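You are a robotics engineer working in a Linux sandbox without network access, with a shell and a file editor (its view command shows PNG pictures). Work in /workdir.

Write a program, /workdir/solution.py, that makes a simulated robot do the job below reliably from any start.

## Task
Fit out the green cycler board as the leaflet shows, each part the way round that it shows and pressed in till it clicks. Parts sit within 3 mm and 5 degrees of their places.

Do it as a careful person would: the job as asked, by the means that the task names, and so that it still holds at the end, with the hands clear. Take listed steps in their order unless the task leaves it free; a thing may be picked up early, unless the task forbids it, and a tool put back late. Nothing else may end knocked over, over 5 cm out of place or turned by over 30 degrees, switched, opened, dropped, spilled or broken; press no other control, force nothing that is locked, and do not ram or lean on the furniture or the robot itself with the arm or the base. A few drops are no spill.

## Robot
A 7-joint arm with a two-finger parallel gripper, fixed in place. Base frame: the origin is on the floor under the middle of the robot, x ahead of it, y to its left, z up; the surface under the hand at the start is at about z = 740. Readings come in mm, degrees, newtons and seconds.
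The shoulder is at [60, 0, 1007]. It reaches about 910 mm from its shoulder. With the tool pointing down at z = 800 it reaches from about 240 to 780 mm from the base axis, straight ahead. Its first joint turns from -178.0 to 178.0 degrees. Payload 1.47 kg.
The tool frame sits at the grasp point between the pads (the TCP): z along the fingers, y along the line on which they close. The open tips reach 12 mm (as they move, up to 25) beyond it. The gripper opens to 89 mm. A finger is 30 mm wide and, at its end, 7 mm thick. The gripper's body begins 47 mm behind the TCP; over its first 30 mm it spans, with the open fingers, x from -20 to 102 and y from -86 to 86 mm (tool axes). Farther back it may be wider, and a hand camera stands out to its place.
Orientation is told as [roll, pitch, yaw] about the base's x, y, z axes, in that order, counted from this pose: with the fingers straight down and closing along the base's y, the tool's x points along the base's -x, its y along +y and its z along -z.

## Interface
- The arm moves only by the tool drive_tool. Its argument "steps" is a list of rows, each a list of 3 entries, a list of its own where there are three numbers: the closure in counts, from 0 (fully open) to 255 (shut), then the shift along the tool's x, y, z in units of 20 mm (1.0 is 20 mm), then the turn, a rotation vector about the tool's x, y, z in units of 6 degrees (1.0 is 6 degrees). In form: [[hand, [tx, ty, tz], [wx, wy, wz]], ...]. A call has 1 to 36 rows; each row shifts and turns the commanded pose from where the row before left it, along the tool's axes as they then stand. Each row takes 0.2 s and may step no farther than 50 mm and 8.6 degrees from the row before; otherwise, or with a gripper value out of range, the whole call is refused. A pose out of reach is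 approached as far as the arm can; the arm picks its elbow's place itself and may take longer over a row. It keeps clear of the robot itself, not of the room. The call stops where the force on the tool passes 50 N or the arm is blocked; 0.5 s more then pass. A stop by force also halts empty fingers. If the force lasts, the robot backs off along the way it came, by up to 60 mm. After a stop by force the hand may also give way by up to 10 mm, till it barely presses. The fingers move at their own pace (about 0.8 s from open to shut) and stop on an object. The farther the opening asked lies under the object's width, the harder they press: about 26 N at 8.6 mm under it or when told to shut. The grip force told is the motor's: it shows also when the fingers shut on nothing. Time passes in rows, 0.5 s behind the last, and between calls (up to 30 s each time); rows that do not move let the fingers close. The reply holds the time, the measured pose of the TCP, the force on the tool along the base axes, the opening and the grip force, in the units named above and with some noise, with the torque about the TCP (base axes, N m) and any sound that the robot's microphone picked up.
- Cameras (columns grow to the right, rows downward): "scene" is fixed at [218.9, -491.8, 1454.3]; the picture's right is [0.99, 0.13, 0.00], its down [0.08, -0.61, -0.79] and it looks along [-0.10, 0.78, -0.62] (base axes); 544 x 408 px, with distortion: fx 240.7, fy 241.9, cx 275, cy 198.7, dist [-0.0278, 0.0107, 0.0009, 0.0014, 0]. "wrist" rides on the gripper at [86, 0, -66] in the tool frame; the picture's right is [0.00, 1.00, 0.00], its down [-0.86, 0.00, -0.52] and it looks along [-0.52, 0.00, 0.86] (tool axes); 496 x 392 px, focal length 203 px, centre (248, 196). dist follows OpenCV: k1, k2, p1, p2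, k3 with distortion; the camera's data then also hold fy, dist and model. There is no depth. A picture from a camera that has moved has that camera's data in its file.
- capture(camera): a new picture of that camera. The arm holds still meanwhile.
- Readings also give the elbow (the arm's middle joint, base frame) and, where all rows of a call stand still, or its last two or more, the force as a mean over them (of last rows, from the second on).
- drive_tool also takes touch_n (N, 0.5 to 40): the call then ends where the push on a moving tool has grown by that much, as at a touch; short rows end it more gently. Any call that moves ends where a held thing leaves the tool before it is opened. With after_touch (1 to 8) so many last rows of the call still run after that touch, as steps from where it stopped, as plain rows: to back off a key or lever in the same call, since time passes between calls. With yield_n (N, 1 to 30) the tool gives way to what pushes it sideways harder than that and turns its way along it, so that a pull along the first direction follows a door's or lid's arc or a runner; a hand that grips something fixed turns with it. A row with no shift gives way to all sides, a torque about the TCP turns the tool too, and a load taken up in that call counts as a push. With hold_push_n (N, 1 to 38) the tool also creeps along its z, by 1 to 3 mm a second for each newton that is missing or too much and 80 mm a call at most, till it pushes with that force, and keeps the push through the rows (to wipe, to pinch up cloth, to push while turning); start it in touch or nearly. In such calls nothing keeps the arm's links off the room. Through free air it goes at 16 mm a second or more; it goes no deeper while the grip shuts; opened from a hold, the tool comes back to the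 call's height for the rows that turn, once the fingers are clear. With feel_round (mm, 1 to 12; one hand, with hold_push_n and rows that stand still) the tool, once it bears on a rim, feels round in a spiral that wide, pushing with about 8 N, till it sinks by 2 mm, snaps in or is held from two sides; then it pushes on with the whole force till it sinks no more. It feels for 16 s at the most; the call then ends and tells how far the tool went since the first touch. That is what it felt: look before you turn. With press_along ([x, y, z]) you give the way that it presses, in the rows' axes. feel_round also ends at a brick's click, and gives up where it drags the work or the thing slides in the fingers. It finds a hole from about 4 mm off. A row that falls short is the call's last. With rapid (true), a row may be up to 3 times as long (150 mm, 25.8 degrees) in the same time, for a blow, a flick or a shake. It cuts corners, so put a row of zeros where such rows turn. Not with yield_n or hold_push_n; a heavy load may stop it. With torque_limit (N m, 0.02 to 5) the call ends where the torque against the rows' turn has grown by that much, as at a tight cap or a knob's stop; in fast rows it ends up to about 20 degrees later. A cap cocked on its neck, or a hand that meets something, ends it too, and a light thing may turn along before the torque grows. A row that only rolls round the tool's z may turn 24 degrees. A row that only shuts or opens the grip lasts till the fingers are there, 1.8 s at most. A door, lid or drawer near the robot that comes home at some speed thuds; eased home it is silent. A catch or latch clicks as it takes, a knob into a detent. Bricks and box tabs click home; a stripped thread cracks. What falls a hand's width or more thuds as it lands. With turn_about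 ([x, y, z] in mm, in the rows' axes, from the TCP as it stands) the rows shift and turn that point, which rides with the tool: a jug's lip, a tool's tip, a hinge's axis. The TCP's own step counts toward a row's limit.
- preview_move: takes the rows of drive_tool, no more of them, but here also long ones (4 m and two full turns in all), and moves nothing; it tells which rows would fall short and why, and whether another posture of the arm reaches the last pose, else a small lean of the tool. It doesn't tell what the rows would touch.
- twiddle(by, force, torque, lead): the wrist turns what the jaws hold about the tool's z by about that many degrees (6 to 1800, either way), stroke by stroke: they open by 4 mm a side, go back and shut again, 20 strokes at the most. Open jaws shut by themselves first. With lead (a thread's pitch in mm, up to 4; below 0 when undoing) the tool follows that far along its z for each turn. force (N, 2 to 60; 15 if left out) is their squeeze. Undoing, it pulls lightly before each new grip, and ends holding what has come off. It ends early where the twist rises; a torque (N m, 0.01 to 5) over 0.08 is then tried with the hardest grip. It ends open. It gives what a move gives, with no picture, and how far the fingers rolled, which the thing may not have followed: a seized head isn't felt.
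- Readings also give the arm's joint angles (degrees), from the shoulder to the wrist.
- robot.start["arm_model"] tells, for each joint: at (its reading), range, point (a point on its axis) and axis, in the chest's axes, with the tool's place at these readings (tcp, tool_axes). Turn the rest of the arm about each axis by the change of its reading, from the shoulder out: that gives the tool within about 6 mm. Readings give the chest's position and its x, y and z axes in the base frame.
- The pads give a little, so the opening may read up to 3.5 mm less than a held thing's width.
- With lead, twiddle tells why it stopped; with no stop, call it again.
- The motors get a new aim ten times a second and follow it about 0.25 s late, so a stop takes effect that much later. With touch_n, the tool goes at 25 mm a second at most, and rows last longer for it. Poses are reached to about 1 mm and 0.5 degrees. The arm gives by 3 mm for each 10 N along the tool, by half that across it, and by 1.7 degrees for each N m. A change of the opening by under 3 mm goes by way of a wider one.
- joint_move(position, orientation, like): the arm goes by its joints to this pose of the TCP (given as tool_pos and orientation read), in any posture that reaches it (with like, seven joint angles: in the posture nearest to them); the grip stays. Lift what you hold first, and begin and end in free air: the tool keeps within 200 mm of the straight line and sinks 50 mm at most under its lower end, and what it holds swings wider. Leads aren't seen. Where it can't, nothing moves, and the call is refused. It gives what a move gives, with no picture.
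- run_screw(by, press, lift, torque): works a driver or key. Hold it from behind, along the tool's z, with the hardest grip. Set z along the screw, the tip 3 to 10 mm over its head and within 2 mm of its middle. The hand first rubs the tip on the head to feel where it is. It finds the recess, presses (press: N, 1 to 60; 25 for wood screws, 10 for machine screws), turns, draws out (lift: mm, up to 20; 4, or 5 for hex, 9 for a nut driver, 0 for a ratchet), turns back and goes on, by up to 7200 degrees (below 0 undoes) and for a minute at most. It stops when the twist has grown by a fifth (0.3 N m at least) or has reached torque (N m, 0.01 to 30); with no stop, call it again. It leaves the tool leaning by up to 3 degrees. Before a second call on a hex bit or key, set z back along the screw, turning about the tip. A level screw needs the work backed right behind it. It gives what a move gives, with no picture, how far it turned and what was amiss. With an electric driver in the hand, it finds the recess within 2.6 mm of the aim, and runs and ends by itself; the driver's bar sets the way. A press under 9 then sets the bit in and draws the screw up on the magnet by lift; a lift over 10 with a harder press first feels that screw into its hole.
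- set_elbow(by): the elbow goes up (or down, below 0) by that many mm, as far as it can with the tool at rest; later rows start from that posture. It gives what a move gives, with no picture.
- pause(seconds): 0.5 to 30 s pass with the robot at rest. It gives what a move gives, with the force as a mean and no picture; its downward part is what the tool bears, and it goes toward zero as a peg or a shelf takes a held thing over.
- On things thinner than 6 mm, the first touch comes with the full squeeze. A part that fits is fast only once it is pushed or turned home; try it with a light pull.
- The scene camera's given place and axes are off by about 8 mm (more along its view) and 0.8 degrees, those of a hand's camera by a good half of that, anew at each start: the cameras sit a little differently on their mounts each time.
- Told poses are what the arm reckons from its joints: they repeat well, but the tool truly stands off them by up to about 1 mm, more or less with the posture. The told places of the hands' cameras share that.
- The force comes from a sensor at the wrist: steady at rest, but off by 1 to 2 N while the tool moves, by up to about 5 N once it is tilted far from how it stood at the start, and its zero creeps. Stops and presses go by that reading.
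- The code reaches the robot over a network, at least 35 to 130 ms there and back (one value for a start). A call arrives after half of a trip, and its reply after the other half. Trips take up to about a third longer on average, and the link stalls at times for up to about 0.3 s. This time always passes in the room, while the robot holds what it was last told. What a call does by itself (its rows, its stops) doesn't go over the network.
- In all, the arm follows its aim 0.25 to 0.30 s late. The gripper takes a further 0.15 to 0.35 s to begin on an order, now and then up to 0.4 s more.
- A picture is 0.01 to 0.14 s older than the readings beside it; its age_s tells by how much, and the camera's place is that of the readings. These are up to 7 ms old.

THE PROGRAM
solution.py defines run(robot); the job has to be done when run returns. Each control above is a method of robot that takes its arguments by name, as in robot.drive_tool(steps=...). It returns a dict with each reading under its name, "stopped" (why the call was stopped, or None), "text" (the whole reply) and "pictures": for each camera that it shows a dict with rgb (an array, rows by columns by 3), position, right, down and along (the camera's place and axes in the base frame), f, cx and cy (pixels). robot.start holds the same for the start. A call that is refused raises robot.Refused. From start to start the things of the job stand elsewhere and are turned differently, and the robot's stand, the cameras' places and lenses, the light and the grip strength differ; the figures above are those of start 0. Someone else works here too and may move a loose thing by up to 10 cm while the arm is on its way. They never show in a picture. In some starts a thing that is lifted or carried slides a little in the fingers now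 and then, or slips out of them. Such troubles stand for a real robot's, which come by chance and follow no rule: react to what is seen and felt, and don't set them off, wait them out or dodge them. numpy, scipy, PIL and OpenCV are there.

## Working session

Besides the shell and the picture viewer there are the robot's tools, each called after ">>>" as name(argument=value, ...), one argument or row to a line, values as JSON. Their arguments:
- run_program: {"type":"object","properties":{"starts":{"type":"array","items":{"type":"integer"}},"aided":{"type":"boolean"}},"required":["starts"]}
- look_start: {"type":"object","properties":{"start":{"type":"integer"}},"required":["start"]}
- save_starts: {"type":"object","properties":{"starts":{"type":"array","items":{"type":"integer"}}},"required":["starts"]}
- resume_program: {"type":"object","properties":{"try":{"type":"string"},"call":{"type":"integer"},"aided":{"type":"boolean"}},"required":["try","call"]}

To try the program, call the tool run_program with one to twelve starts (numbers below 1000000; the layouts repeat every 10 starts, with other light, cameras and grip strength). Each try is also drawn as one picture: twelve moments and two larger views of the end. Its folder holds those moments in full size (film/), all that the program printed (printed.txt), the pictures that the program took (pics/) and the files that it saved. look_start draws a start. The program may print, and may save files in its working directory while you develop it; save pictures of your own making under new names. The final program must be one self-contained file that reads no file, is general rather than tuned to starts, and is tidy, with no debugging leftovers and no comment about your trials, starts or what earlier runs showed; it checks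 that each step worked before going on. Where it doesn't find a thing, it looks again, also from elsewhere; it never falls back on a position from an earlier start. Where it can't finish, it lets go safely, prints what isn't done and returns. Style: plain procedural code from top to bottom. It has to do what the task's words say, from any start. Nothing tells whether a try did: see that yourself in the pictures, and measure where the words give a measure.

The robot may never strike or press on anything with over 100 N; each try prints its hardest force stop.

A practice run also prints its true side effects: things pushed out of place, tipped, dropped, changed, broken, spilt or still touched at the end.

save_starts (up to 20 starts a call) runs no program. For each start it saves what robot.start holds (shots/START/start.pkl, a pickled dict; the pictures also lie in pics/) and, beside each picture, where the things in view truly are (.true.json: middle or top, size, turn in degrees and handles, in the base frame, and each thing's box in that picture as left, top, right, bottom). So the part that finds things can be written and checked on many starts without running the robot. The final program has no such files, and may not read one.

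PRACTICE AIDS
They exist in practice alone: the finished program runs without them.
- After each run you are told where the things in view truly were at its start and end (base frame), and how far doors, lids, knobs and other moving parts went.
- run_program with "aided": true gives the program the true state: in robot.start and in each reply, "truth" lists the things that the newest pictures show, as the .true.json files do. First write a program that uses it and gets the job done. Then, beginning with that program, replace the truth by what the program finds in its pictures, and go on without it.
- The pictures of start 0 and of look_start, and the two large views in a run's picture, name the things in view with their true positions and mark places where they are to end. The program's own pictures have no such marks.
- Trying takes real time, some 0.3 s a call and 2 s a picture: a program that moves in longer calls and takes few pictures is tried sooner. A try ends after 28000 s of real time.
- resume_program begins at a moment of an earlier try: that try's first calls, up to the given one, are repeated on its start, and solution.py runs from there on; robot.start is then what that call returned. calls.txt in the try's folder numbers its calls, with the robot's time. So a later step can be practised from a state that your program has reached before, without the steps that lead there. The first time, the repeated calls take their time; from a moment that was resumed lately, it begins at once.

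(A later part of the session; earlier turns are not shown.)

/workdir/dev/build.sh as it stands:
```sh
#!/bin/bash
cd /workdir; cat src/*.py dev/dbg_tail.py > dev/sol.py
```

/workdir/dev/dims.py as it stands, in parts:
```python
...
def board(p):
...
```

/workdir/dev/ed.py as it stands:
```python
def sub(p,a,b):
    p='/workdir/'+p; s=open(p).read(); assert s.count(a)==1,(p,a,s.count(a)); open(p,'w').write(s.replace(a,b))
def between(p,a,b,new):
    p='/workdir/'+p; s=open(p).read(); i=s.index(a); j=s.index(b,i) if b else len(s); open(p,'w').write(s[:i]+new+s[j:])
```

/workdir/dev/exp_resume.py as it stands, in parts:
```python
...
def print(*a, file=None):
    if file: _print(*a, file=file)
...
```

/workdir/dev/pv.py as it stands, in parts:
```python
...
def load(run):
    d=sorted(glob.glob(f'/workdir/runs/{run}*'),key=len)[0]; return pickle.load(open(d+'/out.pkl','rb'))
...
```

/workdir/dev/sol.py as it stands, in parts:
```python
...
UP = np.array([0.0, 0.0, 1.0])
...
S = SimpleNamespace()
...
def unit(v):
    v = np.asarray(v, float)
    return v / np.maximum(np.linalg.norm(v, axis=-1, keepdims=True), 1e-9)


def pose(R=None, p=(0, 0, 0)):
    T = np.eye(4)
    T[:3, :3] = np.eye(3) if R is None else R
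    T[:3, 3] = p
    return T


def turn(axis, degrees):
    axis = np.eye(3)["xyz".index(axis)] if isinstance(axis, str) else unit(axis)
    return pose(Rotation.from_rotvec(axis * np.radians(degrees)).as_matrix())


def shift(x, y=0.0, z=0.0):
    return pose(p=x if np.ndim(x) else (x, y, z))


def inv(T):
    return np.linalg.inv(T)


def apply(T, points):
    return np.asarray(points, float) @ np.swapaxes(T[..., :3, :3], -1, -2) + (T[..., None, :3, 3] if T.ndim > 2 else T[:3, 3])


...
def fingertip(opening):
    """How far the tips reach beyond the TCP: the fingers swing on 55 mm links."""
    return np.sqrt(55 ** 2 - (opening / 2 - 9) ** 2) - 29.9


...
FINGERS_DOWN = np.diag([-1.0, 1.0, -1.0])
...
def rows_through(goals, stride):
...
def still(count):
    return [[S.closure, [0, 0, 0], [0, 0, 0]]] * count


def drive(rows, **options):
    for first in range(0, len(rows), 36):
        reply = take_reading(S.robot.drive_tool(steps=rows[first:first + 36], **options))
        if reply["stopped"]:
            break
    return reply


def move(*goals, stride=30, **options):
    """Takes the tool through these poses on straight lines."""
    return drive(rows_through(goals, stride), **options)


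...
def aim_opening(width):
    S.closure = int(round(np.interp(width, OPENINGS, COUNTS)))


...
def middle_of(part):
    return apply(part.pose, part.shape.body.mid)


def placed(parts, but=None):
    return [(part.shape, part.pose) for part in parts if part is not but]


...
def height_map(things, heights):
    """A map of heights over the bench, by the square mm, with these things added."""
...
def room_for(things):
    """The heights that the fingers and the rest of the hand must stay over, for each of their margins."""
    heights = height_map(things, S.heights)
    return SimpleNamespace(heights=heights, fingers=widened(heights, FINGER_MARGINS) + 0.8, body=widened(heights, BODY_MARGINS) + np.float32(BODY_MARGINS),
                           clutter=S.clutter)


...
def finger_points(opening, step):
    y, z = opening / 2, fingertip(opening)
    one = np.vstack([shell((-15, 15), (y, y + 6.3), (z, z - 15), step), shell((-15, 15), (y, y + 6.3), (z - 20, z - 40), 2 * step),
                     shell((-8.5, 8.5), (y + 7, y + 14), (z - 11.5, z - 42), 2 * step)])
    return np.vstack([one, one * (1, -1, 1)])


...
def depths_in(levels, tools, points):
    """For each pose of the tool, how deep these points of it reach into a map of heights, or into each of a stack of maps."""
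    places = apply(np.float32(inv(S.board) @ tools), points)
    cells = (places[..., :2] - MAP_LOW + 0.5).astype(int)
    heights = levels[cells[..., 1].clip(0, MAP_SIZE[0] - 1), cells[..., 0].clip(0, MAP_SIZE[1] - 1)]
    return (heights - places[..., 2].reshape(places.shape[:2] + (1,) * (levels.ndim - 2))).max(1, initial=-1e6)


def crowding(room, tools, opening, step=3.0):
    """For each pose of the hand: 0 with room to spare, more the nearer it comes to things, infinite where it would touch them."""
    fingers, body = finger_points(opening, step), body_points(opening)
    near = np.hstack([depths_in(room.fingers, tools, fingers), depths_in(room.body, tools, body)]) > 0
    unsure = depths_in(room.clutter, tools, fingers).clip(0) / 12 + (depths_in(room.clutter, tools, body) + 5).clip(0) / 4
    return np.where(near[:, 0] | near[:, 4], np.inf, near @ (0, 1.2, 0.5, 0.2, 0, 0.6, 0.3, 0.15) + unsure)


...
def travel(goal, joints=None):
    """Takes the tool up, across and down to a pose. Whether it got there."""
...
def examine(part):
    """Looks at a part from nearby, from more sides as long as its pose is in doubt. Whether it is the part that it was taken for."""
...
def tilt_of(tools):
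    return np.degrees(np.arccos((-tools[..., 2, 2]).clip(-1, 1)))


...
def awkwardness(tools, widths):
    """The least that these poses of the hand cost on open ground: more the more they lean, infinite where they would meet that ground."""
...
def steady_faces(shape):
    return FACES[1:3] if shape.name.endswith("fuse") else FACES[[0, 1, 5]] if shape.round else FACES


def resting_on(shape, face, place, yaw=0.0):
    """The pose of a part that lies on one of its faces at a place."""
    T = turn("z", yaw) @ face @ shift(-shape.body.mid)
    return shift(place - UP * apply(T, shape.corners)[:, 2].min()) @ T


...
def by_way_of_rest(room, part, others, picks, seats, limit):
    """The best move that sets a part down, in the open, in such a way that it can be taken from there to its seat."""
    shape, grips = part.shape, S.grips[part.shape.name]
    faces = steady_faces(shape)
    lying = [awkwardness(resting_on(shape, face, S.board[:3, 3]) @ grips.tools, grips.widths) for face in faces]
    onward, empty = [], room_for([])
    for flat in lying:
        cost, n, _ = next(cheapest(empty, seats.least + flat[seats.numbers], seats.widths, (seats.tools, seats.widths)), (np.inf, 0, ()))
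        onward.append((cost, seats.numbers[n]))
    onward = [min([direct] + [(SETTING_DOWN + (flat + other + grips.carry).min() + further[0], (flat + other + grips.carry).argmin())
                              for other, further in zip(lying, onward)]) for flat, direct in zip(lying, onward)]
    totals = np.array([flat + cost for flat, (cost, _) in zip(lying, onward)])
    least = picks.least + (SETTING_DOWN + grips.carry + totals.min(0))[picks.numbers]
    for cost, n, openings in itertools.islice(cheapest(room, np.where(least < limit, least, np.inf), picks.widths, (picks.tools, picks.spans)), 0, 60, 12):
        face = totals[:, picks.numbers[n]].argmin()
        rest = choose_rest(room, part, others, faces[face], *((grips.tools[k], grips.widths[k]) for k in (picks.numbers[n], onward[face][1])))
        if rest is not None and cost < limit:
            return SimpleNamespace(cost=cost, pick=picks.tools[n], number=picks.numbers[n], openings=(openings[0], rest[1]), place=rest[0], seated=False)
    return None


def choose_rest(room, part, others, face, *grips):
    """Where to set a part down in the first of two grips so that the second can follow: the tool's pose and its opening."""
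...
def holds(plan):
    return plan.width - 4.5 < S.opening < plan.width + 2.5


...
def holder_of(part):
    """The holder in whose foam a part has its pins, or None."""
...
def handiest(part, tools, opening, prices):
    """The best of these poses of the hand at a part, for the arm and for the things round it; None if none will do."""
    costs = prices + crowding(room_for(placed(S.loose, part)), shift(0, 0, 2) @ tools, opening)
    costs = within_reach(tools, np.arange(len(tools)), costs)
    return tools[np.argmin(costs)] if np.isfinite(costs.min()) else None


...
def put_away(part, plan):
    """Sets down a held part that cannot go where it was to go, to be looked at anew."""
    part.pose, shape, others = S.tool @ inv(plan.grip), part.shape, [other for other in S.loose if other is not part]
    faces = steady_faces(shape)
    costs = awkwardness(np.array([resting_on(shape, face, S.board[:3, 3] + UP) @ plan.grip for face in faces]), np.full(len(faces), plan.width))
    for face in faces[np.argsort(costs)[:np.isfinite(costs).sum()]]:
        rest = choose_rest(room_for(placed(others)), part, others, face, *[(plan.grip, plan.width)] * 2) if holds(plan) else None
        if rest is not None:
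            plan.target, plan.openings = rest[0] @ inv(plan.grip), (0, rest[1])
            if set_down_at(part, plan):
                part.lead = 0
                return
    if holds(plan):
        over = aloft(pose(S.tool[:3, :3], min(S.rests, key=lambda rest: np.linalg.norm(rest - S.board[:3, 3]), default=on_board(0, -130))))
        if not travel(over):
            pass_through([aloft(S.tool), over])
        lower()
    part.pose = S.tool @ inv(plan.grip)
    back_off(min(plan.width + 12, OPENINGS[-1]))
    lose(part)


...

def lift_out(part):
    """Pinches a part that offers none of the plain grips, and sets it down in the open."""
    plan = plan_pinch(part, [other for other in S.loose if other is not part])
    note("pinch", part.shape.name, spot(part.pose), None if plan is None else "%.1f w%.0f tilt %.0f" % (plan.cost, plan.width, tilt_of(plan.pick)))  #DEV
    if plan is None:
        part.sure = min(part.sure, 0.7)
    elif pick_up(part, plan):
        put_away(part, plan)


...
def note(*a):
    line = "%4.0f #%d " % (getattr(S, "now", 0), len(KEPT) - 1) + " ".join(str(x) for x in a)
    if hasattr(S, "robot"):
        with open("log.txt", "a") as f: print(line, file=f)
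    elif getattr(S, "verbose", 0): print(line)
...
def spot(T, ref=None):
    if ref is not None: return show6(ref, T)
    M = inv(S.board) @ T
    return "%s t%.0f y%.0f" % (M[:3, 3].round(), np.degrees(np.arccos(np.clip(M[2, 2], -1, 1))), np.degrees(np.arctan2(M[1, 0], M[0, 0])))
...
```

>>> resume_program(
  try="061_start91",
  call=321,
  aided=true,
)

```text
start 91: the program ran to its end; ended at 791 s after 162 calls; force stops 0; side effects: none; picture: runs/065_start91/film.png
truly, at the start (base frame, mm): blue relay middle [334.0, 633.0, 758.0], turned 33.0 degrees; red fuse middle [397.0, 209.0, 744.0], turned -90.0 degrees; terminal block middle [775.0, 19.0, 753.0], turned -172.0 degrees; grey relay middle [145.0, 472.0, 758.0], turned -175.0 degrees; yellow fuse middle [377.0, 254.0, 748.0], turned -26.0 degrees; terminal block middle [369.0, 157.0, 753.0], turned -145.0 degrees; grey relay middle [325.0, 197.0, 758.0], turned 172.0 degrees; blue fuse middle [377.0, 395.0, 748.0], turned -168.0 degrees; terminal block middle [431.0, 139.0, 753.0], turned -72.0 degrees; blue relay middle [279.0, 271.0, 758.0], turned 164.0 degrees; green fuse middle [384.0, 544.0, 744.0], turned -112.0 degrees; terminal block middle [493.0, 94.0, 753.0], turned -147.0 degrees; converter module middle [781.0, 95.0, 760.0], turned -131.0 degrees; display module middle [508.0, 16.0, 750.0], turned -59.0 degrees; red knob middle [698.0, -6.0, 765.0], turned -10.0 degrees; white knob middle [665.0, -25.0, 765.0], turned -27.0 degrees
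truly, at the end (base frame, mm): blue relay middle [436.0, 391.0, 776.0], turned -45.0 degrees; red fuse middle [399.0, 353.0, 774.0], turned 135.0 degrees; terminal block middle [775.0, 19.0, 753.0], turned -172.0 degrees; grey relay middle [507.0, 320.0, 776.0], turned -45.0 degrees; yellow fuse middle [434.0, 318.0, 774.0], turned -45.0 degrees; terminal block middle [369.0, 157.0, 753.0], turned -145.0 degrees; grey relay middle [472.0, 356.0, 776.0], turned -45.0 degrees; blue fuse middle [377.0, 395.0, 748.0], turned -168.0 degrees; terminal block middle [431.0, 139.0, 753.0], turned -72.0 degrees; blue relay middle [542.0, 285.0, 776.0], turned -45.0 degrees; green fuse middle [384.0, 544.0, 744.0], turned -112.0 degrees; terminal block middle [493.0, 94.0, 753.0], turned -147.0 degrees; converter module middle [781.0, 95.0, 760.0], turned -131.0 degrees; display module middle [508.0, 16.0, 750.0], turned -59.0 degrees; red knob middle [698.0, -6.0, 765.0], turned -10.0 degrees; white knob middle [665.0, -25.0, 765.0], turned -27.0 degrees
```

```bash
cd /workdir; cat runs/065_start91/log.txt | cut -c1-220
```

```text
 641 #20 stock 17 32 [-2.8 -0.6  2.8  0.4 -0.1  0.1]
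 641 #20 fitted ['grey relay', 'blue relay', 'grey relay', 'blue relay', 'red fuse'] loose ['red knob', 'green fuse', 'terminal block', 'terminal block', 'blue fuse', 'white knob', 'terminal block', 'yellow fuse', 'termi
 641 #20 ==== step yellow fuse
 641 #20 pinch yellow fuse [-61.  25.  35.] t141 y-176 1.5 w29 tilt 0
 676 #21 track [-0.   0.1 -0.1  0.2] c0.09 e0.57
 685 #22 refit yellow fuse 2 [-61.  25.  35.] t142 y4 c0.94 e0.89 lead 0.57
 694 #23 refit yellow fuse 3 [-61.  25.  35.] t142 y-176 c0.86 e0.89 lead 0.48
 694 #23 plan yellow fuse 15.0 rest [-61.  25.  35.] t142 y-176 tilt 2.0 50.0 [39. 39.] carry 2.8 press 8.0
 705 #24 track [-0.1 -0.3 -0.2  0.1] c1.14 e0.88
 705 #24 refit yellow fuse 4 [-61.  25.  35.] t142 y4 c0.97 e0.87 lead 0.48
 731 #25 in hand [-0.2  0.2 -0.2] c1.03 e0.84 [-4.   0.2  3.9] c1.03 e0.69 [-0.7  0.2  0.2] c1.04 e0.85 0.1 0 
 734 #25    > stopped in row 6: F changed by as much as was asked None [-0.9  0.2  0.6] 28.9
 734 #25 set down [ 0.2  0.9 -0.5] [-0.9  0.2  0.6]
 739 #26 track [-0.5 -0.9 -0.1  0.3] c1.18 e0.88
 739 #26 plan yellow fuse 7.8 seat [-267.    9.   21.] t90 y120 tilt 60.0 30.0 [39. 39.] carry 2.0 press 5.4
 749 #26 way 120 120  [ 1. -0. -1. -0.  0. -0. -0.]
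 752 #27 track [-0.   0.1  0.2  0.2] c0.80 e0.80
 770 #27 refused 1 [ 53.  14.   1. 128. -98.  31.  36.] [  27.   -5.   -4.  147. -129.  -14.  -70.]
 772 #27 refused 1 [  44.    5.   -5.  137. -113.    8.  -17.] [  27.   -5.   -4.  147. -129.  -14.  -70.]
 778 #28 in hand [0.2 0.  0.1] c1.44 e0.63 [-3.9  0.1  3.9] c1.45 e0.59 [-0.6  0.   0.9] c1.42 e0.77 0.3 0 
 782 #28    > stopped in row 8: F changed by as much as was asked None [-0.1  0.4 -0.5] 28.9
 782 #28 touch [-0.1  0.7  5.6  0.2  0.1 -0. ] [-0.1  0.4 -0.5] 0
 785 #28    > stopped in row 10: it sank and bears again, or is held from two sides snap [-0.7  0.5  0.2] 28.9
 785 #28 felt [-0.4  0.6 -0.3  0.7 -0.1 -0. ] [-0.7  0.5  0.2] 1
 790 #29 standing [-0.1  0.   0.  -0. ] c1.06 e0.90
 790 #29 result True
 791 #29 end; cpu 47 fitted 6
```

```bash
cd /workdir; python dev/pv.py 065_start91 2 1.5 21 24
```

```text
(no output)
```

View /tmp/a.png

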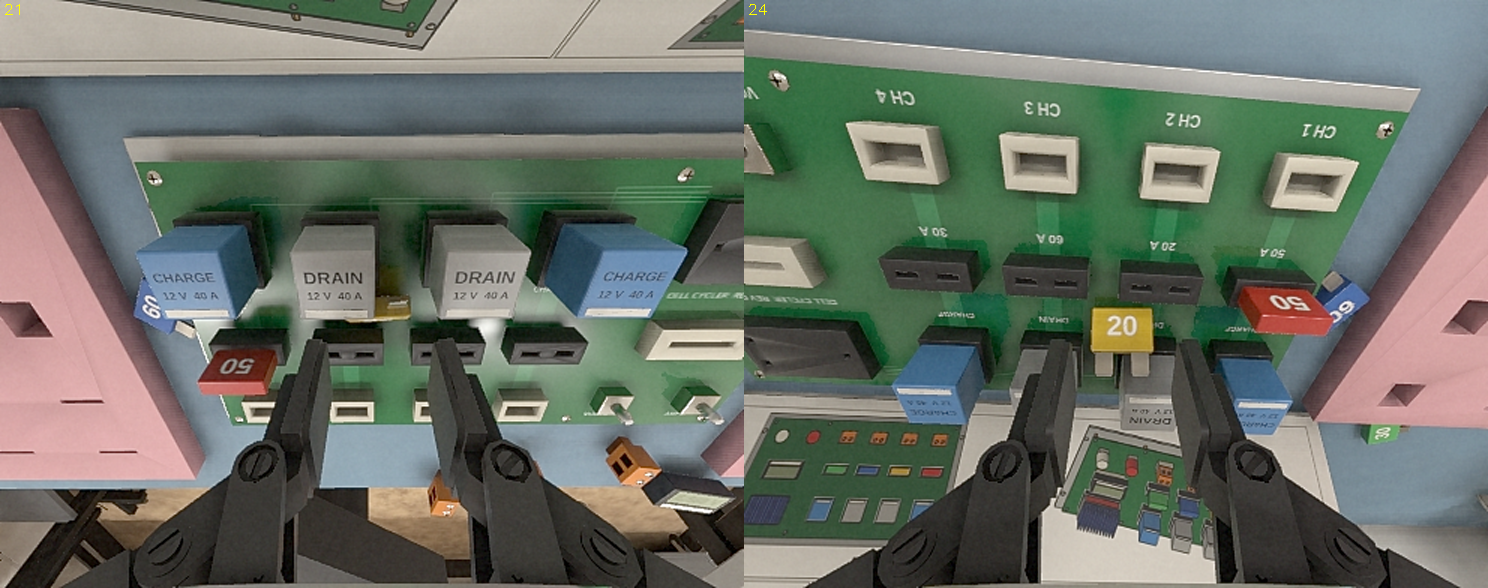

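```bash
cd /workdir; echo 3 > /tmp/resume_force
```

```text
(no output)
```

>>> resume_program(
  try="061_start91",
  call=321,
  aided=true,
)

```text
start 91: the program ran to its end; ended at 896 s after 226 calls; force stops 0; side effects: none; picture: runs/066_start91/film.png
truly, at the start (base frame, mm): blue relay middle [334.0, 633.0, 758.0], turned 33.0 degrees; red fuse middle [397.0, 209.0, 744.0], turned -90.0 degrees; terminal block middle [775.0, 19.0, 753.0], turned -172.0 degrees; grey relay middle [145.0, 472.0, 758.0], turned -175.0 degrees; yellow fuse middle [377.0, 254.0, 748.0], turned -26.0 degrees; terminal block middle [369.0, 157.0, 753.0], turned -145.0 degrees; grey relay middle [325.0, 197.0, 758.0], turned 172.0 degrees; blue fuse middle [377.0, 395.0, 748.0], turned -168.0 degrees; terminal block middle [431.0, 139.0, 753.0], turned -72.0 degrees; blue relay middle [279.0, 271.0, 758.0], turned 164.0 degrees; green fuse middle [384.0, 544.0, 744.0], turned -112.0 degrees; terminal block middle [493.0, 94.0, 753.0], turned -147.0 degrees; converter module middle [781.0, 95.0, 760.0], turned -131.0 degrees; display module middle [508.0, 16.0, 750.0], turned -59.0 degrees; red knob middle [698.0, -6.0, 765.0], turned -10.0 degrees; white knob middle [665.0, -25.0, 765.0], turned -27.0 degrees
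truly, at the end (base frame, mm): blue relay middle [436.0, 391.0, 776.0], turned -45.0 degrees; red fuse middle [399.0, 353.0, 774.0], turned 135.0 degrees; terminal block middle [775.0, 19.0, 753.0], turned -172.0 degrees; grey relay middle [507.0, 320.0, 776.0], turned -45.0 degrees; yellow fuse middle [434.0, 318.0, 774.0], turned -45.0 degrees; terminal block middle [369.0, 157.0, 753.0], turned -145.0 degrees; grey relay middle [471.0, 356.0, 776.0], turned -45.0 degrees; blue fuse middle [377.0, 395.0, 748.0], turned -168.0 degrees; terminal block middle [431.0, 139.0, 753.0], turned -72.0 degrees; blue relay middle [542.0, 285.0, 776.0], turned -45.0 degrees; green fuse middle [384.0, 544.0, 744.0], turned -112.0 degrees; terminal block middle [493.0, 94.0, 753.0], turned -147.0 degrees; converter module middle [781.0, 95.0, 760.0], turned -131.0 degrees; display module middle [508.0, 16.0, 750.0], turned -59.0 degrees; red knob middle [698.0, -6.0, 765.0], turned -10.0 degrees; white knob middle [665.0, -25.0, 765.0], turned -27.0 degrees
```

```bash
cd /workdir; cat runs/066_start91/log.txt | cut -c1-220; echo "93 14" > /tmp/resume_start; echo 0 > /tmp/resume_force
```

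```text
 643 #20 stock 17 34 [-2.6 -0.5  2.8  0.4 -0.2  0.1]
 643 #20 fitted ['grey relay', 'blue relay', 'grey relay', 'blue relay', 'red fuse'] loose ['red knob', 'green fuse', 'blue fuse', 'terminal block', 'terminal block', 'white knob', 'yellow fuse', 'terminal block', 'termi
 643 #20 ==== step yellow fuse
 643 #20 pinch yellow fuse [-61.  24.  35.] t141 y-176 1.5 w29 tilt 0
 676 #21 track [-0.2  0.   0.   0.3] c0.25 e0.60
 676 #21 refit yellow fuse 5 [-61.  24.  35.] t141 y-176 c0.72 e0.73 lead 0.41
 695 #21    > stopped in row 17: F changed by as much as was asked None [-0.7 -0.1  0.5] 29.1
 699 #21 lost yellow fuse [ -13. -113.   19.] t141 y180
 716 #24 pinch yellow fuse [ -12. -103.    5.] t92 y1 0.4 w29 tilt 0
 722 #25 track [-0.1 -0.1 -0.1  0.1] c0.57 e0.86
 722 #25 refit yellow fuse 4 [ -12. -103.    5.] t92 y-179 c0.87 e0.83 lead 0.59
 744 #25    > stopped in row 18: F changed by as much as was asked None [-0.8  0.   1. ] 28.9
 748 #25 lost yellow fuse [ -12. -119.    5.] t92 y-0
 765 #28 pinch yellow fuse [ -12. -118.    5.] t92 y1 0.4 w29 tilt 0
 770 #29 track [-0.2  0.2 -0.2  0.2] c0.69 e0.86
 770 #29 refit yellow fuse 4 [ -12. -118.    5.] t92 y1 c0.91 e0.80 lead 0.28
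 791 #29    > stopped in row 18: F changed by as much as was asked None [-0.9  0.3  0.6] 28.9
 796 #29 lost yellow fuse [ -12. -118.    5.] t92 y0
 813 #32 plan yellow fuse 11.4 rest [ -11. -119.    5.] t91 y1 tilt 1.0 0.0 [39. 39.] carry 0.8 press 1.8
 818 #33 track [-0.2 -0.  -0.1  0.3] c0.67 e0.88
 818 #33 refit yellow fuse 4 [ -11. -119.    5.] t92 y-179 c0.91 e0.83 lead 0.19
 838 #34 in hand [-0.1 -0.2 -0. ] c0.43 e0.38 [-1.2 -0.2  3.9] c0.69 e0.59 [-4.7 -0.   7.1] c0.72 e0.59 1.9 0 slid
 842 #34    > stopped in row 7: F changed by as much as was asked None [-0.9  0.2  0.2] 28.9
 842 #34 set down [-0.3 -0.1  1. ] [-0.9  0.2  0.2]
 847 #35 track [ 0.3 -0.2 -0.4  0.4] c0.85 e0.81
 847 #35 plan yellow fuse 7.8 seat [-265.   -8.   21.] t91 y-90 tilt 61.0 30.0 [39. 39.] carry 2.0 press 5.4
 853 #36 track [ 0.5 -0.4  0.1  0.3] c0.93 e0.81
 878 #37 in hand [ 0.1 -0.   0. ] c1.45 e0.73 [-4.  -0.1  4. ] c1.46 e0.52 [-1.3  0.   1.2] c1.44 e0.83 0.3 0 
 886 #37    > stopped in row 7: F changed by as much as was asked None [-0.4  0.5 -0.8] 29.1
 886 #37 touch [-0.5  0.1  5.8 -0.   0.2  0. ] [-0.4  0.5 -0.8] 0
 890 #37    > stopped in row 10: it sank and bears again, or is held from two sides snap [-1.1 -0.4  0.9] 28.9
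 890 #37 felt [-0.3 -0.2 -0.4  1.   0.2  0.2] [-1.1 -0.4  0.9] 1
 895 #38 standing [-0.2  0.  -0.1 -0. ] c1.07 e0.91
 895 #38 result True
 896 #38 end; cpu 52 fitted 6
```

>>> resume_program(
  try="061_start93",
  call=639,
  aided=true,
)

```text
start 93: the program ran to its end; ended at 1689 s after 453 calls; force stops 0; side effects: none; picture: runs/067_start93/film.png
truly, at the start (base frame, mm): blue relay middle [375.0, 102.0, 758.0], turned 56.0 degrees; red fuse middle [491.0, 11.0, 744.0], turned 126.0 degrees; terminal block middle [812.0, -152.0, 753.0], turned -60.0 degrees; grey relay middle [455.0, 446.0, 758.0], turned -4.0 degrees; yellow fuse middle [324.0, 128.0, 744.0], turned 139.0 degrees; terminal block middle [531.0, -34.0, 753.0], turned -20.0 degrees; grey relay middle [221.0, 229.0, 758.0], turned 134.0 degrees; blue fuse middle [386.0, 206.0, 747.0], turned -24.0 degrees; terminal block middle [598.0, -133.0, 753.0], turned 30.0 degrees; blue relay middle [263.0, 190.0, 758.0], turned -151.0 degrees; green fuse middle [431.0, 56.0, 744.0], turned 109.0 degrees; terminal block middle [728.0, 40.0, 748.0], turned -127.0 degrees; converter module middle [769.0, 3.0, 760.0], turned -45.0 degrees; display module middle [916.0, 63.0, 750.0], turned 143.0 degrees; red knob middle [568.0, -73.0, 748.0], turned -167.0 degrees; white knob middle [631.0, -172.0, 748.0], turned 58.0 degrees
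truly, at the end (base frame, mm): blue relay middle [507.0, 249.0, 776.0], turned -45.0 degrees; red fuse middle [470.0, 212.0, 774.0], turned 135.0 degrees; terminal block middle [507.0, 108.0, 771.0], turned -45.0 degrees; grey relay middle [578.0, 179.0, 776.0], turned -45.0 degrees; yellow fuse middle [505.0, 177.0, 774.0], turned 135.0 degrees; terminal block middle [472.0, 144.0, 771.0], turned -45.0 degrees; grey relay middle [543.0, 215.0, 776.0], turned -44.0 degrees; blue fuse middle [540.0, 141.0, 774.0], turned 135.0 degrees; terminal block middle [436.0, 179.0, 771.0], turned -45.0 degrees; blue relay middle [613.0, 144.0, 776.0], turned -46.0 degrees; green fuse middle [576.0, 106.0, 774.0], turned 135.0 degrees; terminal block middle [542.0, 73.0, 771.0], turned -45.0 degrees; converter module middle [671.0, 88.0, 768.0], turned -45.0 degrees; display module middle [634.0, 51.0, 768.0], turned -45.0 degrees; red knob middle [568.0, -73.0, 748.0], turned -167.0 degrees; white knob middle [631.0, -172.0, 748.0], turned 58.0 degrees
```

```bash
cd /workdir; cat runs/067_start93/log.txt | cut -c1-220
```

```text
1120 #20 stock 16 42 [ 0.7  2.6 -1.5  0.1  0.4 -0.2]
1120 #20 fitted ['green fuse', 'blue fuse', 'yellow fuse', 'grey relay', 'grey relay', 'blue relay', 'blue relay', 'red fuse', 'terminal block', 'terminal block', 'terminal block', 'terminal block', 'converter'] loose ['
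1120 #20 ==== step display
1155 #21 refit heat sink 5 [107.  48.  36.] t7 y1 c2.24 e0.43 lead 0.88
1162 #22 refit heat sink 5 [110.  47.  38.] t2 y180 c2.22 e0.55 lead 1.01
1162 #22 plan heat sink 4.4 rest [110.  47.  38.] t2 y180 tilt 2.0 0.0 [44. 44.] carry 0.4 press 0.8
1173 #23 track [-0.5  0.1 -0.1  0.6] c1.82 e0.72
1173 #23 refit heat sink 5 [110.  47.  38.] t1 y-1 c2.08 e0.56 lead 1.04
1188 #23    > None pop [0.1 0.  0.1] 33.9
1198 #24 in hand [0.  0.1 0. ] c1.12 e0.54 [ 1.6 -0.   4. ] c1.02 e0.37 [-8.2  0.1  9.5] c1.30 e0.36 3.9 0 
1202 #24    > stopped in row 6: F changed by as much as was asked None [ 0.1 -0.2  0.8] 33.9
1202 #24 set down [-0.   0.   0.1] [ 0.1 -0.2  0.8]
1207 #25 track [ 0.6  0.2 -0.   0.7] c1.11 e0.67
1207 #25 pinch display [300. 211.   7.] t30 y-157 5.4 w14 tilt 45
1219 #26 track [ 0.1 -0.1 -0.5  1. ] c1.46 e0.65
1219 #26 refit display 5 [300. 211.   7.] t32 y-157 c1.24 e0.67 lead 0.35
1227 #26 shut 16.3 14.0 [0.2 1.1 4.4]
1238 #27 refit display 1 [301. 215.   4.] t28 y-147 c1.64 e0.70 lead 0.64
1241 #28 refit display 2 [301. 215.   4.] t28 y-147 c1.67 e0.69 lead 0.28
1241 #28 pinch display [301. 215.   4.] t28 y-147 8.6 w14 tilt 45
1255 #29 track [0.5 0.2 1.  2. ] c0.75 e0.57
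1262 #29 shut 16.0 14.0 [0.2 1.8 4.5]
1277 #30 refit display 1 [301. 217.   4.] t28 y-141 c1.73 e0.69 lead 0.21
1282 #31 refit display 2 [301. 217.   5.] t28 y-141 c1.68 e0.65 lead 0.21
1282 #31 pinch display [301. 217.   5.] t28 y-141 8.3 w14 tilt 45
1292 #32 track [-0.7  0.7  0.2  1.2] c1.46 e0.62
1299 #32 shut 16.0 14.0 [-0.1  1.7  4.1]
1310 #33 refit display 1 [301. 217.   4.] t28 y-142 c1.68 e0.69 lead 0.19
1315 #34 refit display 2 [302. 217.   4.] t28 y-142 c1.67 e0.69 lead 0.22
1315 #34 pinch display [302. 217.   4.] t28 y-142 11.3 w14 tilt 45
1324 #35 track [-0.7  0.9  0.2  1.2] c1.47 e0.64
1336 #35 shut 16.0 14.0 [-0.1  1.   4. ]
1347 #36 refit display 1 [302. 218.   5.] t28 y-143 c1.63 e0.73 lead 0.28
1349 #37 refit display 2 [302. 218.   5.] t28 y-143 c1.65 e0.72 lead 0.20
1349 #37 pinch display [302. 218.   5.] t28 y-143 13.8 w14 tilt 45
1359 #38 track [-0.9  0.7  0.2  1.2] c1.37 e0.55
1370 #38 shut 16.3 14.0 [0.1 1.5 3.8]
1380 #39 refit display 1 [301. 219.   5.] t28 y-141 c1.66 e0.72 lead 0.26
1383 #40 refit display 2 [301. 219.   5.] t28 y-141 c1.65 e0.71 lead 0.25
1383 #40 pinch display [301. 219.   5.] t28 y-141 16.2 w14 tilt 45
1393 #41 track [-0.8  0.9  0.2  1.5] c1.47 e0.65
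1400 #41 shut 16.0 14.0 [0.2 1.8 4.1]
1411 #42 refit display 1 [302. 220.   5.] t28 y-141 c1.65 e0.73 lead 0.22
1413 #43 refit display 2 [302. 220.   5.] t28 y-141 c1.66 e0.72 lead 0.25
1413 #43 pinch display [302. 220.   5.] t28 y-141 18.7 w14 tilt 45
1423 #44 track [-0.9  0.6  0.1  1.2] c1.32 e0.54
1430 #44 shut 15.7 14.0 [0.  1.4 3.8]
1442 #45 refit display 1 [304. 219.   5.] t28 y-143 c1.64 e0.72 lead 0.25
1444 #46 refit display 2 [304. 219.   5.] t28 y-143 c1.64 e0.71 lead 0.29
1444 #46 pinch display [304. 219.   5.] t28 y-143 21.3 w14 tilt 45
1454 #47 track [-0.8  0.7  0.1  1. ] c1.38 e0.55
1466 #47 shut 16.0 14.0 [-0.3  1.1  3.9]
1476 #48 refit display 1 [305. 219.   4.] t28 y-142 c1.69 e0.69 lead 0.21
1482 #49 refit display 2 [305. 218.   4.] t28 y-142 c1.67 e0.69 lead 0.27
1482 #49 pinch display [305. 218.   4.] t28 y-142 23.8 w14 tilt 45
1491 #50 track [-1.   0.1  0.   1.6] c0.78 e0.50
1499 #50 shut 16.3 14.0 [0.1 1.2 4. ]
1510 #51 refit display 1 [305. 219.   5.] t28 y-141 c1.65 e0.73 lead 0.70
1511 #52 refit display 2 [305. 219.   5.] t28 y-141 c1.64 e0.73 lead 0.24
1511 #52 pinch display [305. 219.   5.] t28 y-141 26.1 w14 tilt 45
1521 #53 track [-0.8  0.9  0.2  1.4] c1.47 e0.68
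1532 #53 shut 16.3 14.0 [0.  1.3 4. ]
1542 #54 refit display 1 [304. 222.   4.] t28 y-140 c1.69 e0.66 lead 0.65
1547 #55 refit display 2 [304. 222.   5.] t28 y-140 c1.67 e0.68 lead 0.19
1547 #55 pinch display [304. 222.   5.] t28 y-140 28.6 w14 tilt 45
1557 #56 track [-0.8  0.9  0.2  0.9] c1.44 e0.61
1577 #56 refused 1 [-18.  42.  12.  88.  56.  24. -44.] [ 48. -12.   2. 170.   8. -16.  -3.]
1581 #56 way 167 89  [-1.  0.  0.  0. -3. -0.  2.]
1584 #57 in hand [ 0.  -0.1  0. ] c0.55 e0.19 [-3.   0.1  4. ] c0.59 e0.20 [-6.3 -0.1  5.2] c0.69 e0.25 0.0 0 
1587 #57    > stopped in row 7: F changed by as much as was asked None [-0.2  0.   0.2] 14.4
1587 #57 set down [-1.1 -0.4  1.6] [-0.2  0.   0.2]
1592 #58 track [ 0.7  0.1 -0.   0.5] c0.27 e0.17
1599 #59 refit display 1 [-272.   65.   27.] t90 y-88 c0.93 e0.77 lead 0.74
1606 #60 refit display 2 [-273.   65.   30.] t93 y-89 c0.62 e0.63 lead 0.16
1606 #60 plan display 9.4 rest [-273.   65.   30.] t93 y-89 tilt 3.0 0.0 [66. 66.] carry 0.7 press 1.2
1610 #61 track [-0.2  0.2 -0.5  0.8] c0.36 e0.54
1632 #62 in hand [-0.2  0.1 -0.2] c0.59 e0.50 [-5.3 -0.1  3.9] c0.73 e0.55 [-6.9  0.   4.5] c0.71 e0.56 0.8 0 
1635 #62    > stopped in row 6: F changed by as much as was asked None [0.2 0.3 0.7] 56.0
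1635 #62 set down [ 0.1 -0.9  0.1] [0.2 0.3 0.7]
1640 #63 track [-1.1 -0.2 -0.2  0.3] c0.41 e0.56
1640 #63 plan display 5.9 seat [-271.   67.   30.] t90 y-60 tilt 60.0 30.0 [66. 66.] carry 0.9 press 2.0
1648 #64 track [ 0.2 -0.1 -0.1  0.8] c0.46 e0.66
1671 #65 in hand [0.1 0.3 0.2] c0.69 e0.66 [-3.3 -0.1  3.8] c0.09 e0.79 [-1.7  0.2  2.2] c0.27 e0.79 0.5 1 
1679 #65    > stopped in row 6: F changed by as much as was asked None [ 0.1 -0.8 -0.3] 56.0
1679 #65 touch [ 0.2 -0.5  4.8 -0.6  0.   0. ] [ 0.1 -0.8 -0.3] 0
1682 #65    > stopped in row 10: it sank and bears again, or is held from two sides snap [-0.3 -1.1  0.4] 56.0
1682 #65 felt [ 0.1 -0.7 -0.6 -0.5  0.1 -0.5] [-0.3 -1.1  0.4] 1
1687 #66 standing [ 0.  -0.2 -0.3  0.1] c0.99 e0.60
1687 #66 result True
1689 #66 end; cpu 113 fitted 14
```

```bash
cd /workdir; for f in runs/*_start*3/log.txt; do grep -H -A6 "step 14" $f | grep -E "plan|shut|lost|no " | cut -c1-170; done | tail -30; echo; grep -h " plan " runs/0[3-5]*/log.txt | awk '{for(i=1;i<=NF;i++) if($i=="rest"||$i=="seat"){c=$(i-1)}; if(c>12) print}' | sed 's/^ *[0-9]* #[0-9]* //' | sort | cut -c1-140 | awk '{k=$2$3; n[k]++; if(n[k]<=6) print}' | head -50
```

```text
runs/026_start23/log.txt- 954 #81 plan display 11.3 rest [295. 202.   7.] t0 y-172 tilt 50.0 50.0 [65. 66.] carry 1.9 press 19.3
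runs/026_start23/log.txt- 964 #82 plan display 15.4 rest [295. 204.   6.] t10 y-172 tilt 42.0 40.0 [56. 36.] carry 4.7 press 74.3
runs/026_start23/log.txt- 982 #83 shut 27.6 25.8 [-1.   0.7  1.1]
runs/036_start63/log.txt- 899 #73 plan display 11.0 rest [295. 202.   7.] t1 y-172 tilt 50.0 50.0 [70. 66.] carry 2.4 press 28.9
runs/036_start63/log.txt- 920 #74 shut 57.2 55.8 [-1.3  0.2 -0.5]
runs/057_start73/log.txt- 929 #76 plan display 11.8 rest [296. 203.   8.] t1 y-172 tilt 51.0 50.0 [65. 66.] carry 2.4 press 28.9
runs/057_start73/log.txt- 949 #77 shut 57.9 55.8 [ 0.2 -0.3 -0.1]

plan blue fuse 12.1 seat [-259. -174.    5.] t91 y93 tilt 51.0 40.0 [34. 39.] carry 2.2 press 5.8
plan blue fuse 12.3 seat [-295. -164.    5.] t91 y60 tilt 61.0 30.0 [39. 39.] carry 2.0 press 5.4
plan blue fuse 12.4 rest [-260. -174.    5.] t90 y93 tilt 0.0 0.0 [39. 39.] carry 1.6 press 5.4
plan blue fuse 12.4 rest [-260. -174.    5.] t91 y-88 tilt 1.0 0.0 [39. 39.] carry 1.6 press 5.4
plan blue fuse 12.8 rest [-259. -174.    5.] t91 y-87 tilt 1.0 0.0 [42. 42.] carry 2.1 press inf
plan blue fuse 12.8 rest [-259. -175.    4.] t90 y93 tilt 0.0 0.0 [42. 42.] carry 2.1 press inf
plan green fuse 12.2 rest [-247.  210.    4.] t91 y-111 tilt 11.0 10.0 [39. 39.] carry 1.3 press 3.9
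plan green fuse 12.2 rest [-247.  211.    5.] t91 y69 tilt 11.0 10.0 [39. 39.] carry 1.3 press 3.9
plan green fuse 12.2 rest [-247.  211.    5.] t91 y69 tilt 11.0 10.0 [39. 39.] carry 1.3 press 3.9
plan green fuse 12.8 rest [-176.  -39.    5.] t77 y-90 tilt 7.0 20.0 [39. 39.] carry 1.5 press 4.0
plan green fuse 13.0 rest [-292. -168.    5.] t92 y-84 tilt 2.0 0.0 [42. 42.] carry 2.1 press inf
plan green fuse 13.1 rest [-176.  -39.    5.] t76 y-91 tilt 6.0 20.0 [39. 39.] carry 1.7 press 4.6
plan heat sink 12.6 rest [374. -71.  17.] t176 y-91 tilt 47.0 40.0 [66. 66.] carry 1.9 press 7.6
plan heat sink 12.7 rest [271. 174.   8.] t5 y-30 tilt 46.0 50.0 [76. 66.] carry 2.0 press 35.4
plan heat sink 13.6 rest [258. 146.  16.] t179 y-34 tilt 50.0 40.0 [64. 44.] carry 1.0 press 2.0
plan heat sink 14.9 rest [272. 175.   7.] t2 y149 tilt 58.0 60.0 [75. 66.] carry 3.1 press 80.0
plan heat sink 15.0 rest [273. 174.   6.] t3 y-31 tilt 58.0 60.0 [75. 66.] carry 3.2 press 80.1
plan red fuse 12.1 seat [ -21. -107.    5.] t91 y135 tilt 61.0 30.0 [34. 39.] carry 2.0 press 5.4
plan red fuse 12.2 rest [-162. -145.    5.] t88 y-141 tilt 2.0 0.0 [39. 39.] carry 1.1 press 2.4
plan red fuse 12.4 rest [-111. -119.    5.] t90 y-141 tilt 10.0 10.0 [39. 39.] carry 1.3 press 3.9
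plan red fuse 12.6 rest [-112. -119.    4.] t89 y39 tilt 11.0 10.0 [39. 39.] carry 1.3 press 3.9
plan red fuse 13.4 rest [-287.  116.    4.] t90 y-112 tilt 1.0 0.0 [42. 42.] carry 2.5 press inf
plan red fuse 13.4 rest [-288.  115.    5.] t91 y69 tilt 2.0 0.0 [42. 42.] carry 2.7 press inf
plan white knob 16.9 rest [279.  84.  27.] t90 y24 tilt 60.0 30.0 [30. 30.] carry 1.7 press 4.2
plan white knob 30.0 seat [195. -15.  10.] t91 y101 tilt 31.0 60.0 [25. 30.] carry 3.7 press 23.7
plan yellow fuse 12.2 rest [-72. -89.   9.] t100 y-161 tilt 3.0 10.0 [39. 39.] carry 1.4 press 3.6
plan yellow fuse 12.9 rest [104. -95.   7.] t96 y42 tilt 7.0 0.0 [39. 39.] carry 2.1 press 6.1
plan yellow fuse 13.3 rest [104. -94.   8.] t97 y43 tilt 6.0 10.0 [39. 39.] carry 1.9 press 5.3
plan yellow fuse 14.3 rest [-168.  -95.    5.] t90 y-38 tilt 10.0 10.0 [34. 39.] carry 2.0 press 4.6
plan yellow fuse 14.5 rest [-168.  -96.    5.] t90 y-38 tilt 1.0 0.0 [39. 39.] carry 1.9 press 4.3
```

```bash
cd /workdir; python - <<'E'
import json,glob,numpy as np
for n in range(10):
    seen={}
    for f in glob.glob(f'shots/{n}/pics/*.true.json'):
        d=json.load(open(f)); d=d if isinstance(d,list) else d.get('things',d)
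        for e in d:
            c=e.get('centre') or e.get('middle')
            if c: seen[(e['name'],tuple(np.round(c)))]=np.hypot(c[0],c[1])
    print(n,[(k[0][:12],round(v)) for k,v in sorted(seen.items(),key=lambda kv:-kv[1])[:5]])
E
```

```text
0 [('terminal blo', 801), ('blue fuse', 731), ('terminal blo', 713), ('blue relay', 670), ('red fuse', 634)]
1 [('converter mo', 787), ('terminal blo', 775), ('blue relay', 716), ('red knob', 698), ('green fuse', 666)]
2 [('terminal blo', 719), ('converter mo', 714), ('blue fuse', 701), ('display modu', 624), ('white knob', 570)]
3 [('heat sink', 831), ('terminal blo', 826), ('converter mo', 769), ('terminal blo', 729), ('white knob', 654)]
4 [('converter mo', 833), ('blue relay', 719), ('display modu', 645), ('terminal blo', 637), ('grey relay', 608)]
5 [('terminal blo', 843), ('green fuse', 804), ('terminal blo', 762), ('red fuse', 743), ('red knob', 710)]
6 [('red knob', 875), ('converter mo', 837), ('terminal blo', 749), ('terminal blo', 723), ('display modu', 717)]
7 [('display modu', 814), ('terminal blo', 767), ('grey relay', 763), ('white knob', 763), ('terminal blo', 602)]
8 [('terminal blo', 906), ('display modu', 792), ('terminal blo', 780), ('heat sink', 763), ('blue relay', 744)]
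9 [('terminal blo', 839), ('green fuse', 708), ('grey relay', 681), ('terminal blo', 667), ('terminal blo', 633)]
```

```bash
cd /workdir; python - <<'E'
import sys; sys.path.insert(0,'dev')
from ed import *
sub('src/k_job.py','''def lift_out(part):''','''def free_way(part):
    """The shift that brings a part nearest to the robot, along what it lies on and without meeting anything."""
    room, inward = room_for(placed(S.loose, part)), np.r_[-unit(middle_of(part)[:2]), 0]
    ways = np.array([apply(turn("z", a), inward) for a in range(-60, 61, 15)])
    depths = np.array([depths_in(room.fingers[..., 1], np.array([shift(d * way) @ part.pose for d in range(6, 61, 3)]), part.shape.rim) for way in ways])
    lengths = 3 * np.cumprod(np.abs(depths) < 3, 1).sum(1)
    return max(ways * lengths[:, None], key=lambda way: way @ inward)


def draw_near(part):
    """Draws a part that lies far out toward the robot, under the shut fingertips."""
    middle, way = middle_of(part), free_way(part)
    turns = [(turn("z", np.degrees(np.arctan2(middle[1], middle[0])) + aside) @ turn("y", -lean) @ turn("z", roll))[:3, :3] @ FINGERS_DOWN
             for lean in range(10, 66, 5) for aside in range(-45, 46, 15) for roll in (0, 180)]
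    tools = np.array([pose(R, middle - R @ (-15 * np.sign(R[2, 0]), 0, fingertip(0))) for R in turns])
    tools[:, 2, 3] += depths_in(height_map(placed([part]), S.heights), tools, finger_points(0, 3))
    goal = handiest(part, tools, 0, tilt_of(tools) / 60 + crowding(room_for(placed(S.loose, part)), shift(way + 2 * UP) @ tools, 0))
    note("draw", part.shape.name, spot(part.pose), way.round(), None if goal is None else tilt_of(goal).round())  #DEV
    aim_opening(0)
    if goal is not None and way.any() and travel(shift(0, 0, 15) @ goal) and move(shift(0, 0, -4) @ goal, stride=2, touch_n=3)["stopped"]:
        drive(still(4) + rows_through([shift(way) @ S.tool], 4), hold_push_n=5, press_along=(-UP @ S.tool[:3, :3]).tolist())
        note("drawn", (S.tool - goal)[:3, 3].round(1), S.force.round(1))  #DEV
        part.pose, part.sure, part.views = shift((S.tool - goal)[:3, 3] * (1, 1, 0)) @ part.pose, 0.6, []
        move(shift(0, 0, 25) @ S.tool, stride=8)


def lift_out(part):''')
sub('src/k_job.py','''    costs = awkwardness(np.array([resting_on(shape, face, S.board[:3, 3] + UP) @ plan.grip for face in faces]), np.full(len(faces), plan.width))
    for face in faces[np.argsort(costs)[:np.isfinite(costs).sum()]]:
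        rest = choose_rest(room_for(placed(others)), part, others, face, *[(plan.grip, plan.width)] * 2) if holds(plan) else None
        if rest is not None:
            plan.target, plan.openings = rest[0] @ inv(plan.grip), (0, rest[1])''','''    costs = awkwardness(np.array([resting_on(shape, face, S.board[:3, 3]) @ grip for face in faces]), np.full(len(faces), plan.width))
    for face in faces[np.argsort(costs)[:np.isfinite(costs).sum()]]:
        rest = choose_rest(room_for(placed(others)), part, others, face, *[(grip, plan.width)] * 2) if holds(plan) else None
        if rest is not None:
            plan.target, plan.openings = rest[0] @ inv(grip), (0, rest[1])''')
sub('src/k_job.py','''    faces = steady_faces(shape)
    costs = awkwardness(np.array([resting_on(shape, face, S.board[:3, 3]) @ grip''','''    faces, grip = steady_faces(shape), plan.grip @ shift(0, 0, -1.5)
    costs = awkwardness(np.array([resting_on(shape, face, S.board[:3, 3]) @ grip''')
E
cat > dev/exp_draw.py <<'E'

_print = print
def print(*a, file=None):
    if file: _print(*a, file=file)
def fit_out():
    for part in sorted(S.loose, key=lambda p: -np.linalg.norm(middle_of(p)[:2]))[:4]:
        if holder_of(part) is not None: continue
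        if not examine(part): continue
        before = middle_of(part); r = np.linalg.norm(before[:2])
        if r < 800: continue
        draw_near(part); guess = middle_of(part)
        ok = examine(part)
        note("RESULT", part.shape.name, ok, "r %.0f -> %.0f" % (r, np.linalg.norm(middle_of(part)[:2])), (middle_of(part) - guess).round(1), spot(part.pose))
E
dev/build.sh; cat dev/sol.py dev/exp_draw.py > solution.py
```

```text
(no output)
```

>>> run_program(
  starts=[3,6,8],
  aided=true,
)

```text
start 3: the program ran to its end; ended at 197 s after 108 calls; force stops 0; side effects: none; picture: runs/068_start3/film.png
truly, at the start (base frame, mm): blue relay middle [375.0, 102.0, 758.0], turned 56.0 degrees; red fuse middle [491.0, 11.0, 744.0], turned 126.0 degrees; terminal block middle [812.0, -152.0, 753.0], turned -60.0 degrees; grey relay middle [455.0, 446.0, 758.0], turned -4.0 degrees; yellow fuse middle [324.0, 128.0, 744.0], turned 139.0 degrees; terminal block middle [531.0, -34.0, 753.0], turned -20.0 degrees; grey relay middle [221.0, 229.0, 758.0], turned 134.0 degrees; blue fuse middle [386.0, 206.0, 747.0], turned -24.0 degrees; terminal block middle [598.0, -133.0, 753.0], turned 30.0 degrees; blue relay middle [263.0, 190.0, 758.0], turned -151.0 degrees; green fuse middle [431.0, 56.0, 744.0], turned 109.0 degrees; terminal block middle [728.0, 40.0, 748.0], turned -127.0 degrees; converter module middle [769.0, 3.0, 760.0], turned -45.0 degrees; red knob middle [568.0, -73.0, 748.0], turned -167.0 degrees; white knob middle [631.0, -172.0, 748.0], turned 58.0 degrees; heat sink middle [829.0, -57.0, 761.0], turned -45.0 degrees
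truly, at the end (base frame, mm): blue relay middle [375.0, 102.0, 758.0], turned 56.0 degrees; red fuse middle [491.0, 11.0, 744.0], turned 126.0 degrees; terminal block middle [796.0, -164.0, 748.0], turned -50.0 degrees; grey relay middle [455.0, 446.0, 758.0], turned -4.0 degrees; yellow fuse middle [324.0, 128.0, 744.0], turned 139.0 degrees; terminal block middle [531.0, -34.0, 753.0], turned -20.0 degrees; grey relay middle [221.0, 229.0, 758.0], turned 134.0 degrees; blue fuse middle [386.0, 206.0, 747.0], turned -24.0 degrees; terminal block middle [598.0, -133.0, 753.0], turned 30.0 degrees; blue relay middle [263.0, 190.0, 758.0], turned -151.0 degrees; green fuse middle [431.0, 56.0, 744.0], turned 109.0 degrees; terminal block middle [728.0, 40.0, 748.0], turned -127.0 degrees; converter module middle [769.0, 3.0, 760.0], turned -45.0 degrees; red knob middle [568.0, -73.0, 748.0], turned -167.0 degrees; white knob middle [631.0, -172.0, 748.0], turned 58.0 degrees; heat sink middle [829.0, -57.0, 761.0], turned -45.0 degrees

start 6: the program ran to its end; ended at 258 s after 144 calls; force stops 0; side effects: none; picture: runs/068_start6/film.png
truly, at the start (base frame, mm): blue relay middle [373.0, 524.0, 758.0], turned -137.0 degrees; red fuse middle [165.0, 308.0, 744.0], turned -67.0 degrees; terminal block middle [728.0, -177.0, 753.0], turned 47.0 degrees; grey relay middle [450.0, 490.0, 758.0], turned -34.0 degrees; yellow fuse middle [181.0, 363.0, 744.0], turned -111.0 degrees; terminal block middle [549.0, -28.0, 753.0], turned 34.0 degrees; grey relay middle [368.0, 145.0, 753.0], turned -161.0 degrees; blue fuse middle [245.0, 221.0, 744.0], turned 69.0 degrees; terminal block middle [465.0, 65.0, 753.0], turned -113.0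 degrees; blue relay middle [324.0, 499.0, 758.0], turned 18.0 degrees; green fuse middle [332.0, 157.0, 744.0], turned 161.0 degrees; terminal block middle [717.0, 91.0, 753.0], turned -122.0 degrees; converter module middle [835.0, -52.0, 753.0], turned -133.0 degrees; display module middle [716.0, -40.0, 760.0], turned -45.0 degrees; red knob middle [875.0, -6.0, 748.0], turned 16.0 degrees; white knob middle [449.0, 12.0, 748.0], turned -39.0 degrees
truly, at the end (base frame, mm): red fuse middle [165.0, 308.0, 744.0], turned -67.0 degrees; terminal block middle [728.0, -177.0, 753.0], turned 47.0 degrees; terminal block middle [549.0, -28.0, 753.0], turned 34.0 degrees; grey relay middle [368.0, 145.0, 753.0], turned -161.0 degrees; blue fuse middle [245.0, 221.0, 744.0], turned 69.0 degrees; terminal block middle [465.0, 65.0, 753.0], turned -113.0 degrees; green fuse middle [332.0, 157.0, 744.0], turned 161.0 degrees; terminal block middle [717.0, 91.0, 753.0], turned -122.0 degrees; converter module middle [835.0, -52.0, 753.0], turned -133.0 degrees; display module middle [716.0, -40.0, 760.0], turned -45.0 degrees; red knob middle [875.0, -5.0, 748.0], turned 16.0 degrees; white knob middle [449.0, 12.0, 748.0], turned -39.0 degrees; heat sink middle [849.0, 102.0, 751.0], turned -41.0 degrees; module holder middle [709.0, -47.0, 752.0], turned -45.0 degrees; folded t-shirt middle [946.0, -420.0, 792.0], turned -45.0 degrees; folded t-shirt middle [945.0, -419.0, 750.0], turned -46.0 degrees

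start 8: the program ran to its end; ended at 171 s after 91 calls; force stops 0; side effects: none; picture: runs/068_start8/film.png
truly, at the start (base frame, mm): blue relay middle [412.0, 619.0, 758.0], turned 93.0 degrees; red fuse middle [330.0, 271.0, 744.0], turned 174.0 degrees; terminal block middle [894.0, 145.0, 753.0], turned 88.0 degrees; grey relay middle [414.0, 445.0, 758.0], turned -131.0 degrees; yellow fuse middle [353.0, 219.0, 744.0], turned -52.0 degrees; terminal block middle [565.0, -48.0, 753.0], turned 59.0 degrees; grey relay middle [370.0, 400.0, 758.0], turned -125.0 degrees; blue fuse middle [190.0, 328.0, 744.0], turned 48.0 degrees; terminal block middle [780.0, 24.0, 753.0], turned -126.0 degrees; blue relay middle [194.0, 507.0, 758.0], turned 18.0 degrees; terminal block middle [624.0, -104.0, 753.0], turned 86.0 degrees; converter module middle [519.0, 86.0, 750.0], turned -139.0 degrees; display module middle [777.0, 152.0, 755.0], turned 31.0 degrees; red knob middle [650.0, 220.0, 764.0], turned 112.0 degrees; white knob middle [450.0, 66.0, 748.0], turned 81.0 degrees; heat sink middle [758.0, 85.0, 761.0], turned -45.0 degrees
truly, at the end (base frame, mm): blue relay middle [412.0, 619.0, 758.0], turned 93.0 degrees; red fuse middle [330.0, 271.0, 744.0], turned 174.0 degrees; terminal block middle [875.0, 143.0, 748.0], turned 94.0 degrees; grey relay middle [414.0, 445.0, 758.0], turned -131.0 degrees; yellow fuse middle [353.0, 219.0, 744.0], turned -52.0 degrees; terminal block middle [565.0, -48.0, 753.0], turned 59.0 degrees; grey relay middle [370.0, 400.0, 758.0], turned -125.0 degrees; blue fuse middle [190.0, 328.0, 744.0], turned 48.0 degrees; terminal block middle [780.0, 24.0, 753.0], turned -126.0 degrees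; blue relay middle [194.0, 507.0, 758.0], turned 18.0 degrees; terminal block middle [624.0, -104.0, 753.0], turned 86.0 degrees; converter module middle [519.0, 86.0, 750.0], turned -139.0 degrees; display module middle [777.0, 152.0, 755.0], turned 31.0 degrees; red knob middle [650.0, 220.0, 764.0], turned 112.0 degrees; white knob middle [450.0, 66.0, 748.0], turned 81.0 degrees; heat sink middle [758.0, 85.0, 761.0], turned -45.0 degrees
```

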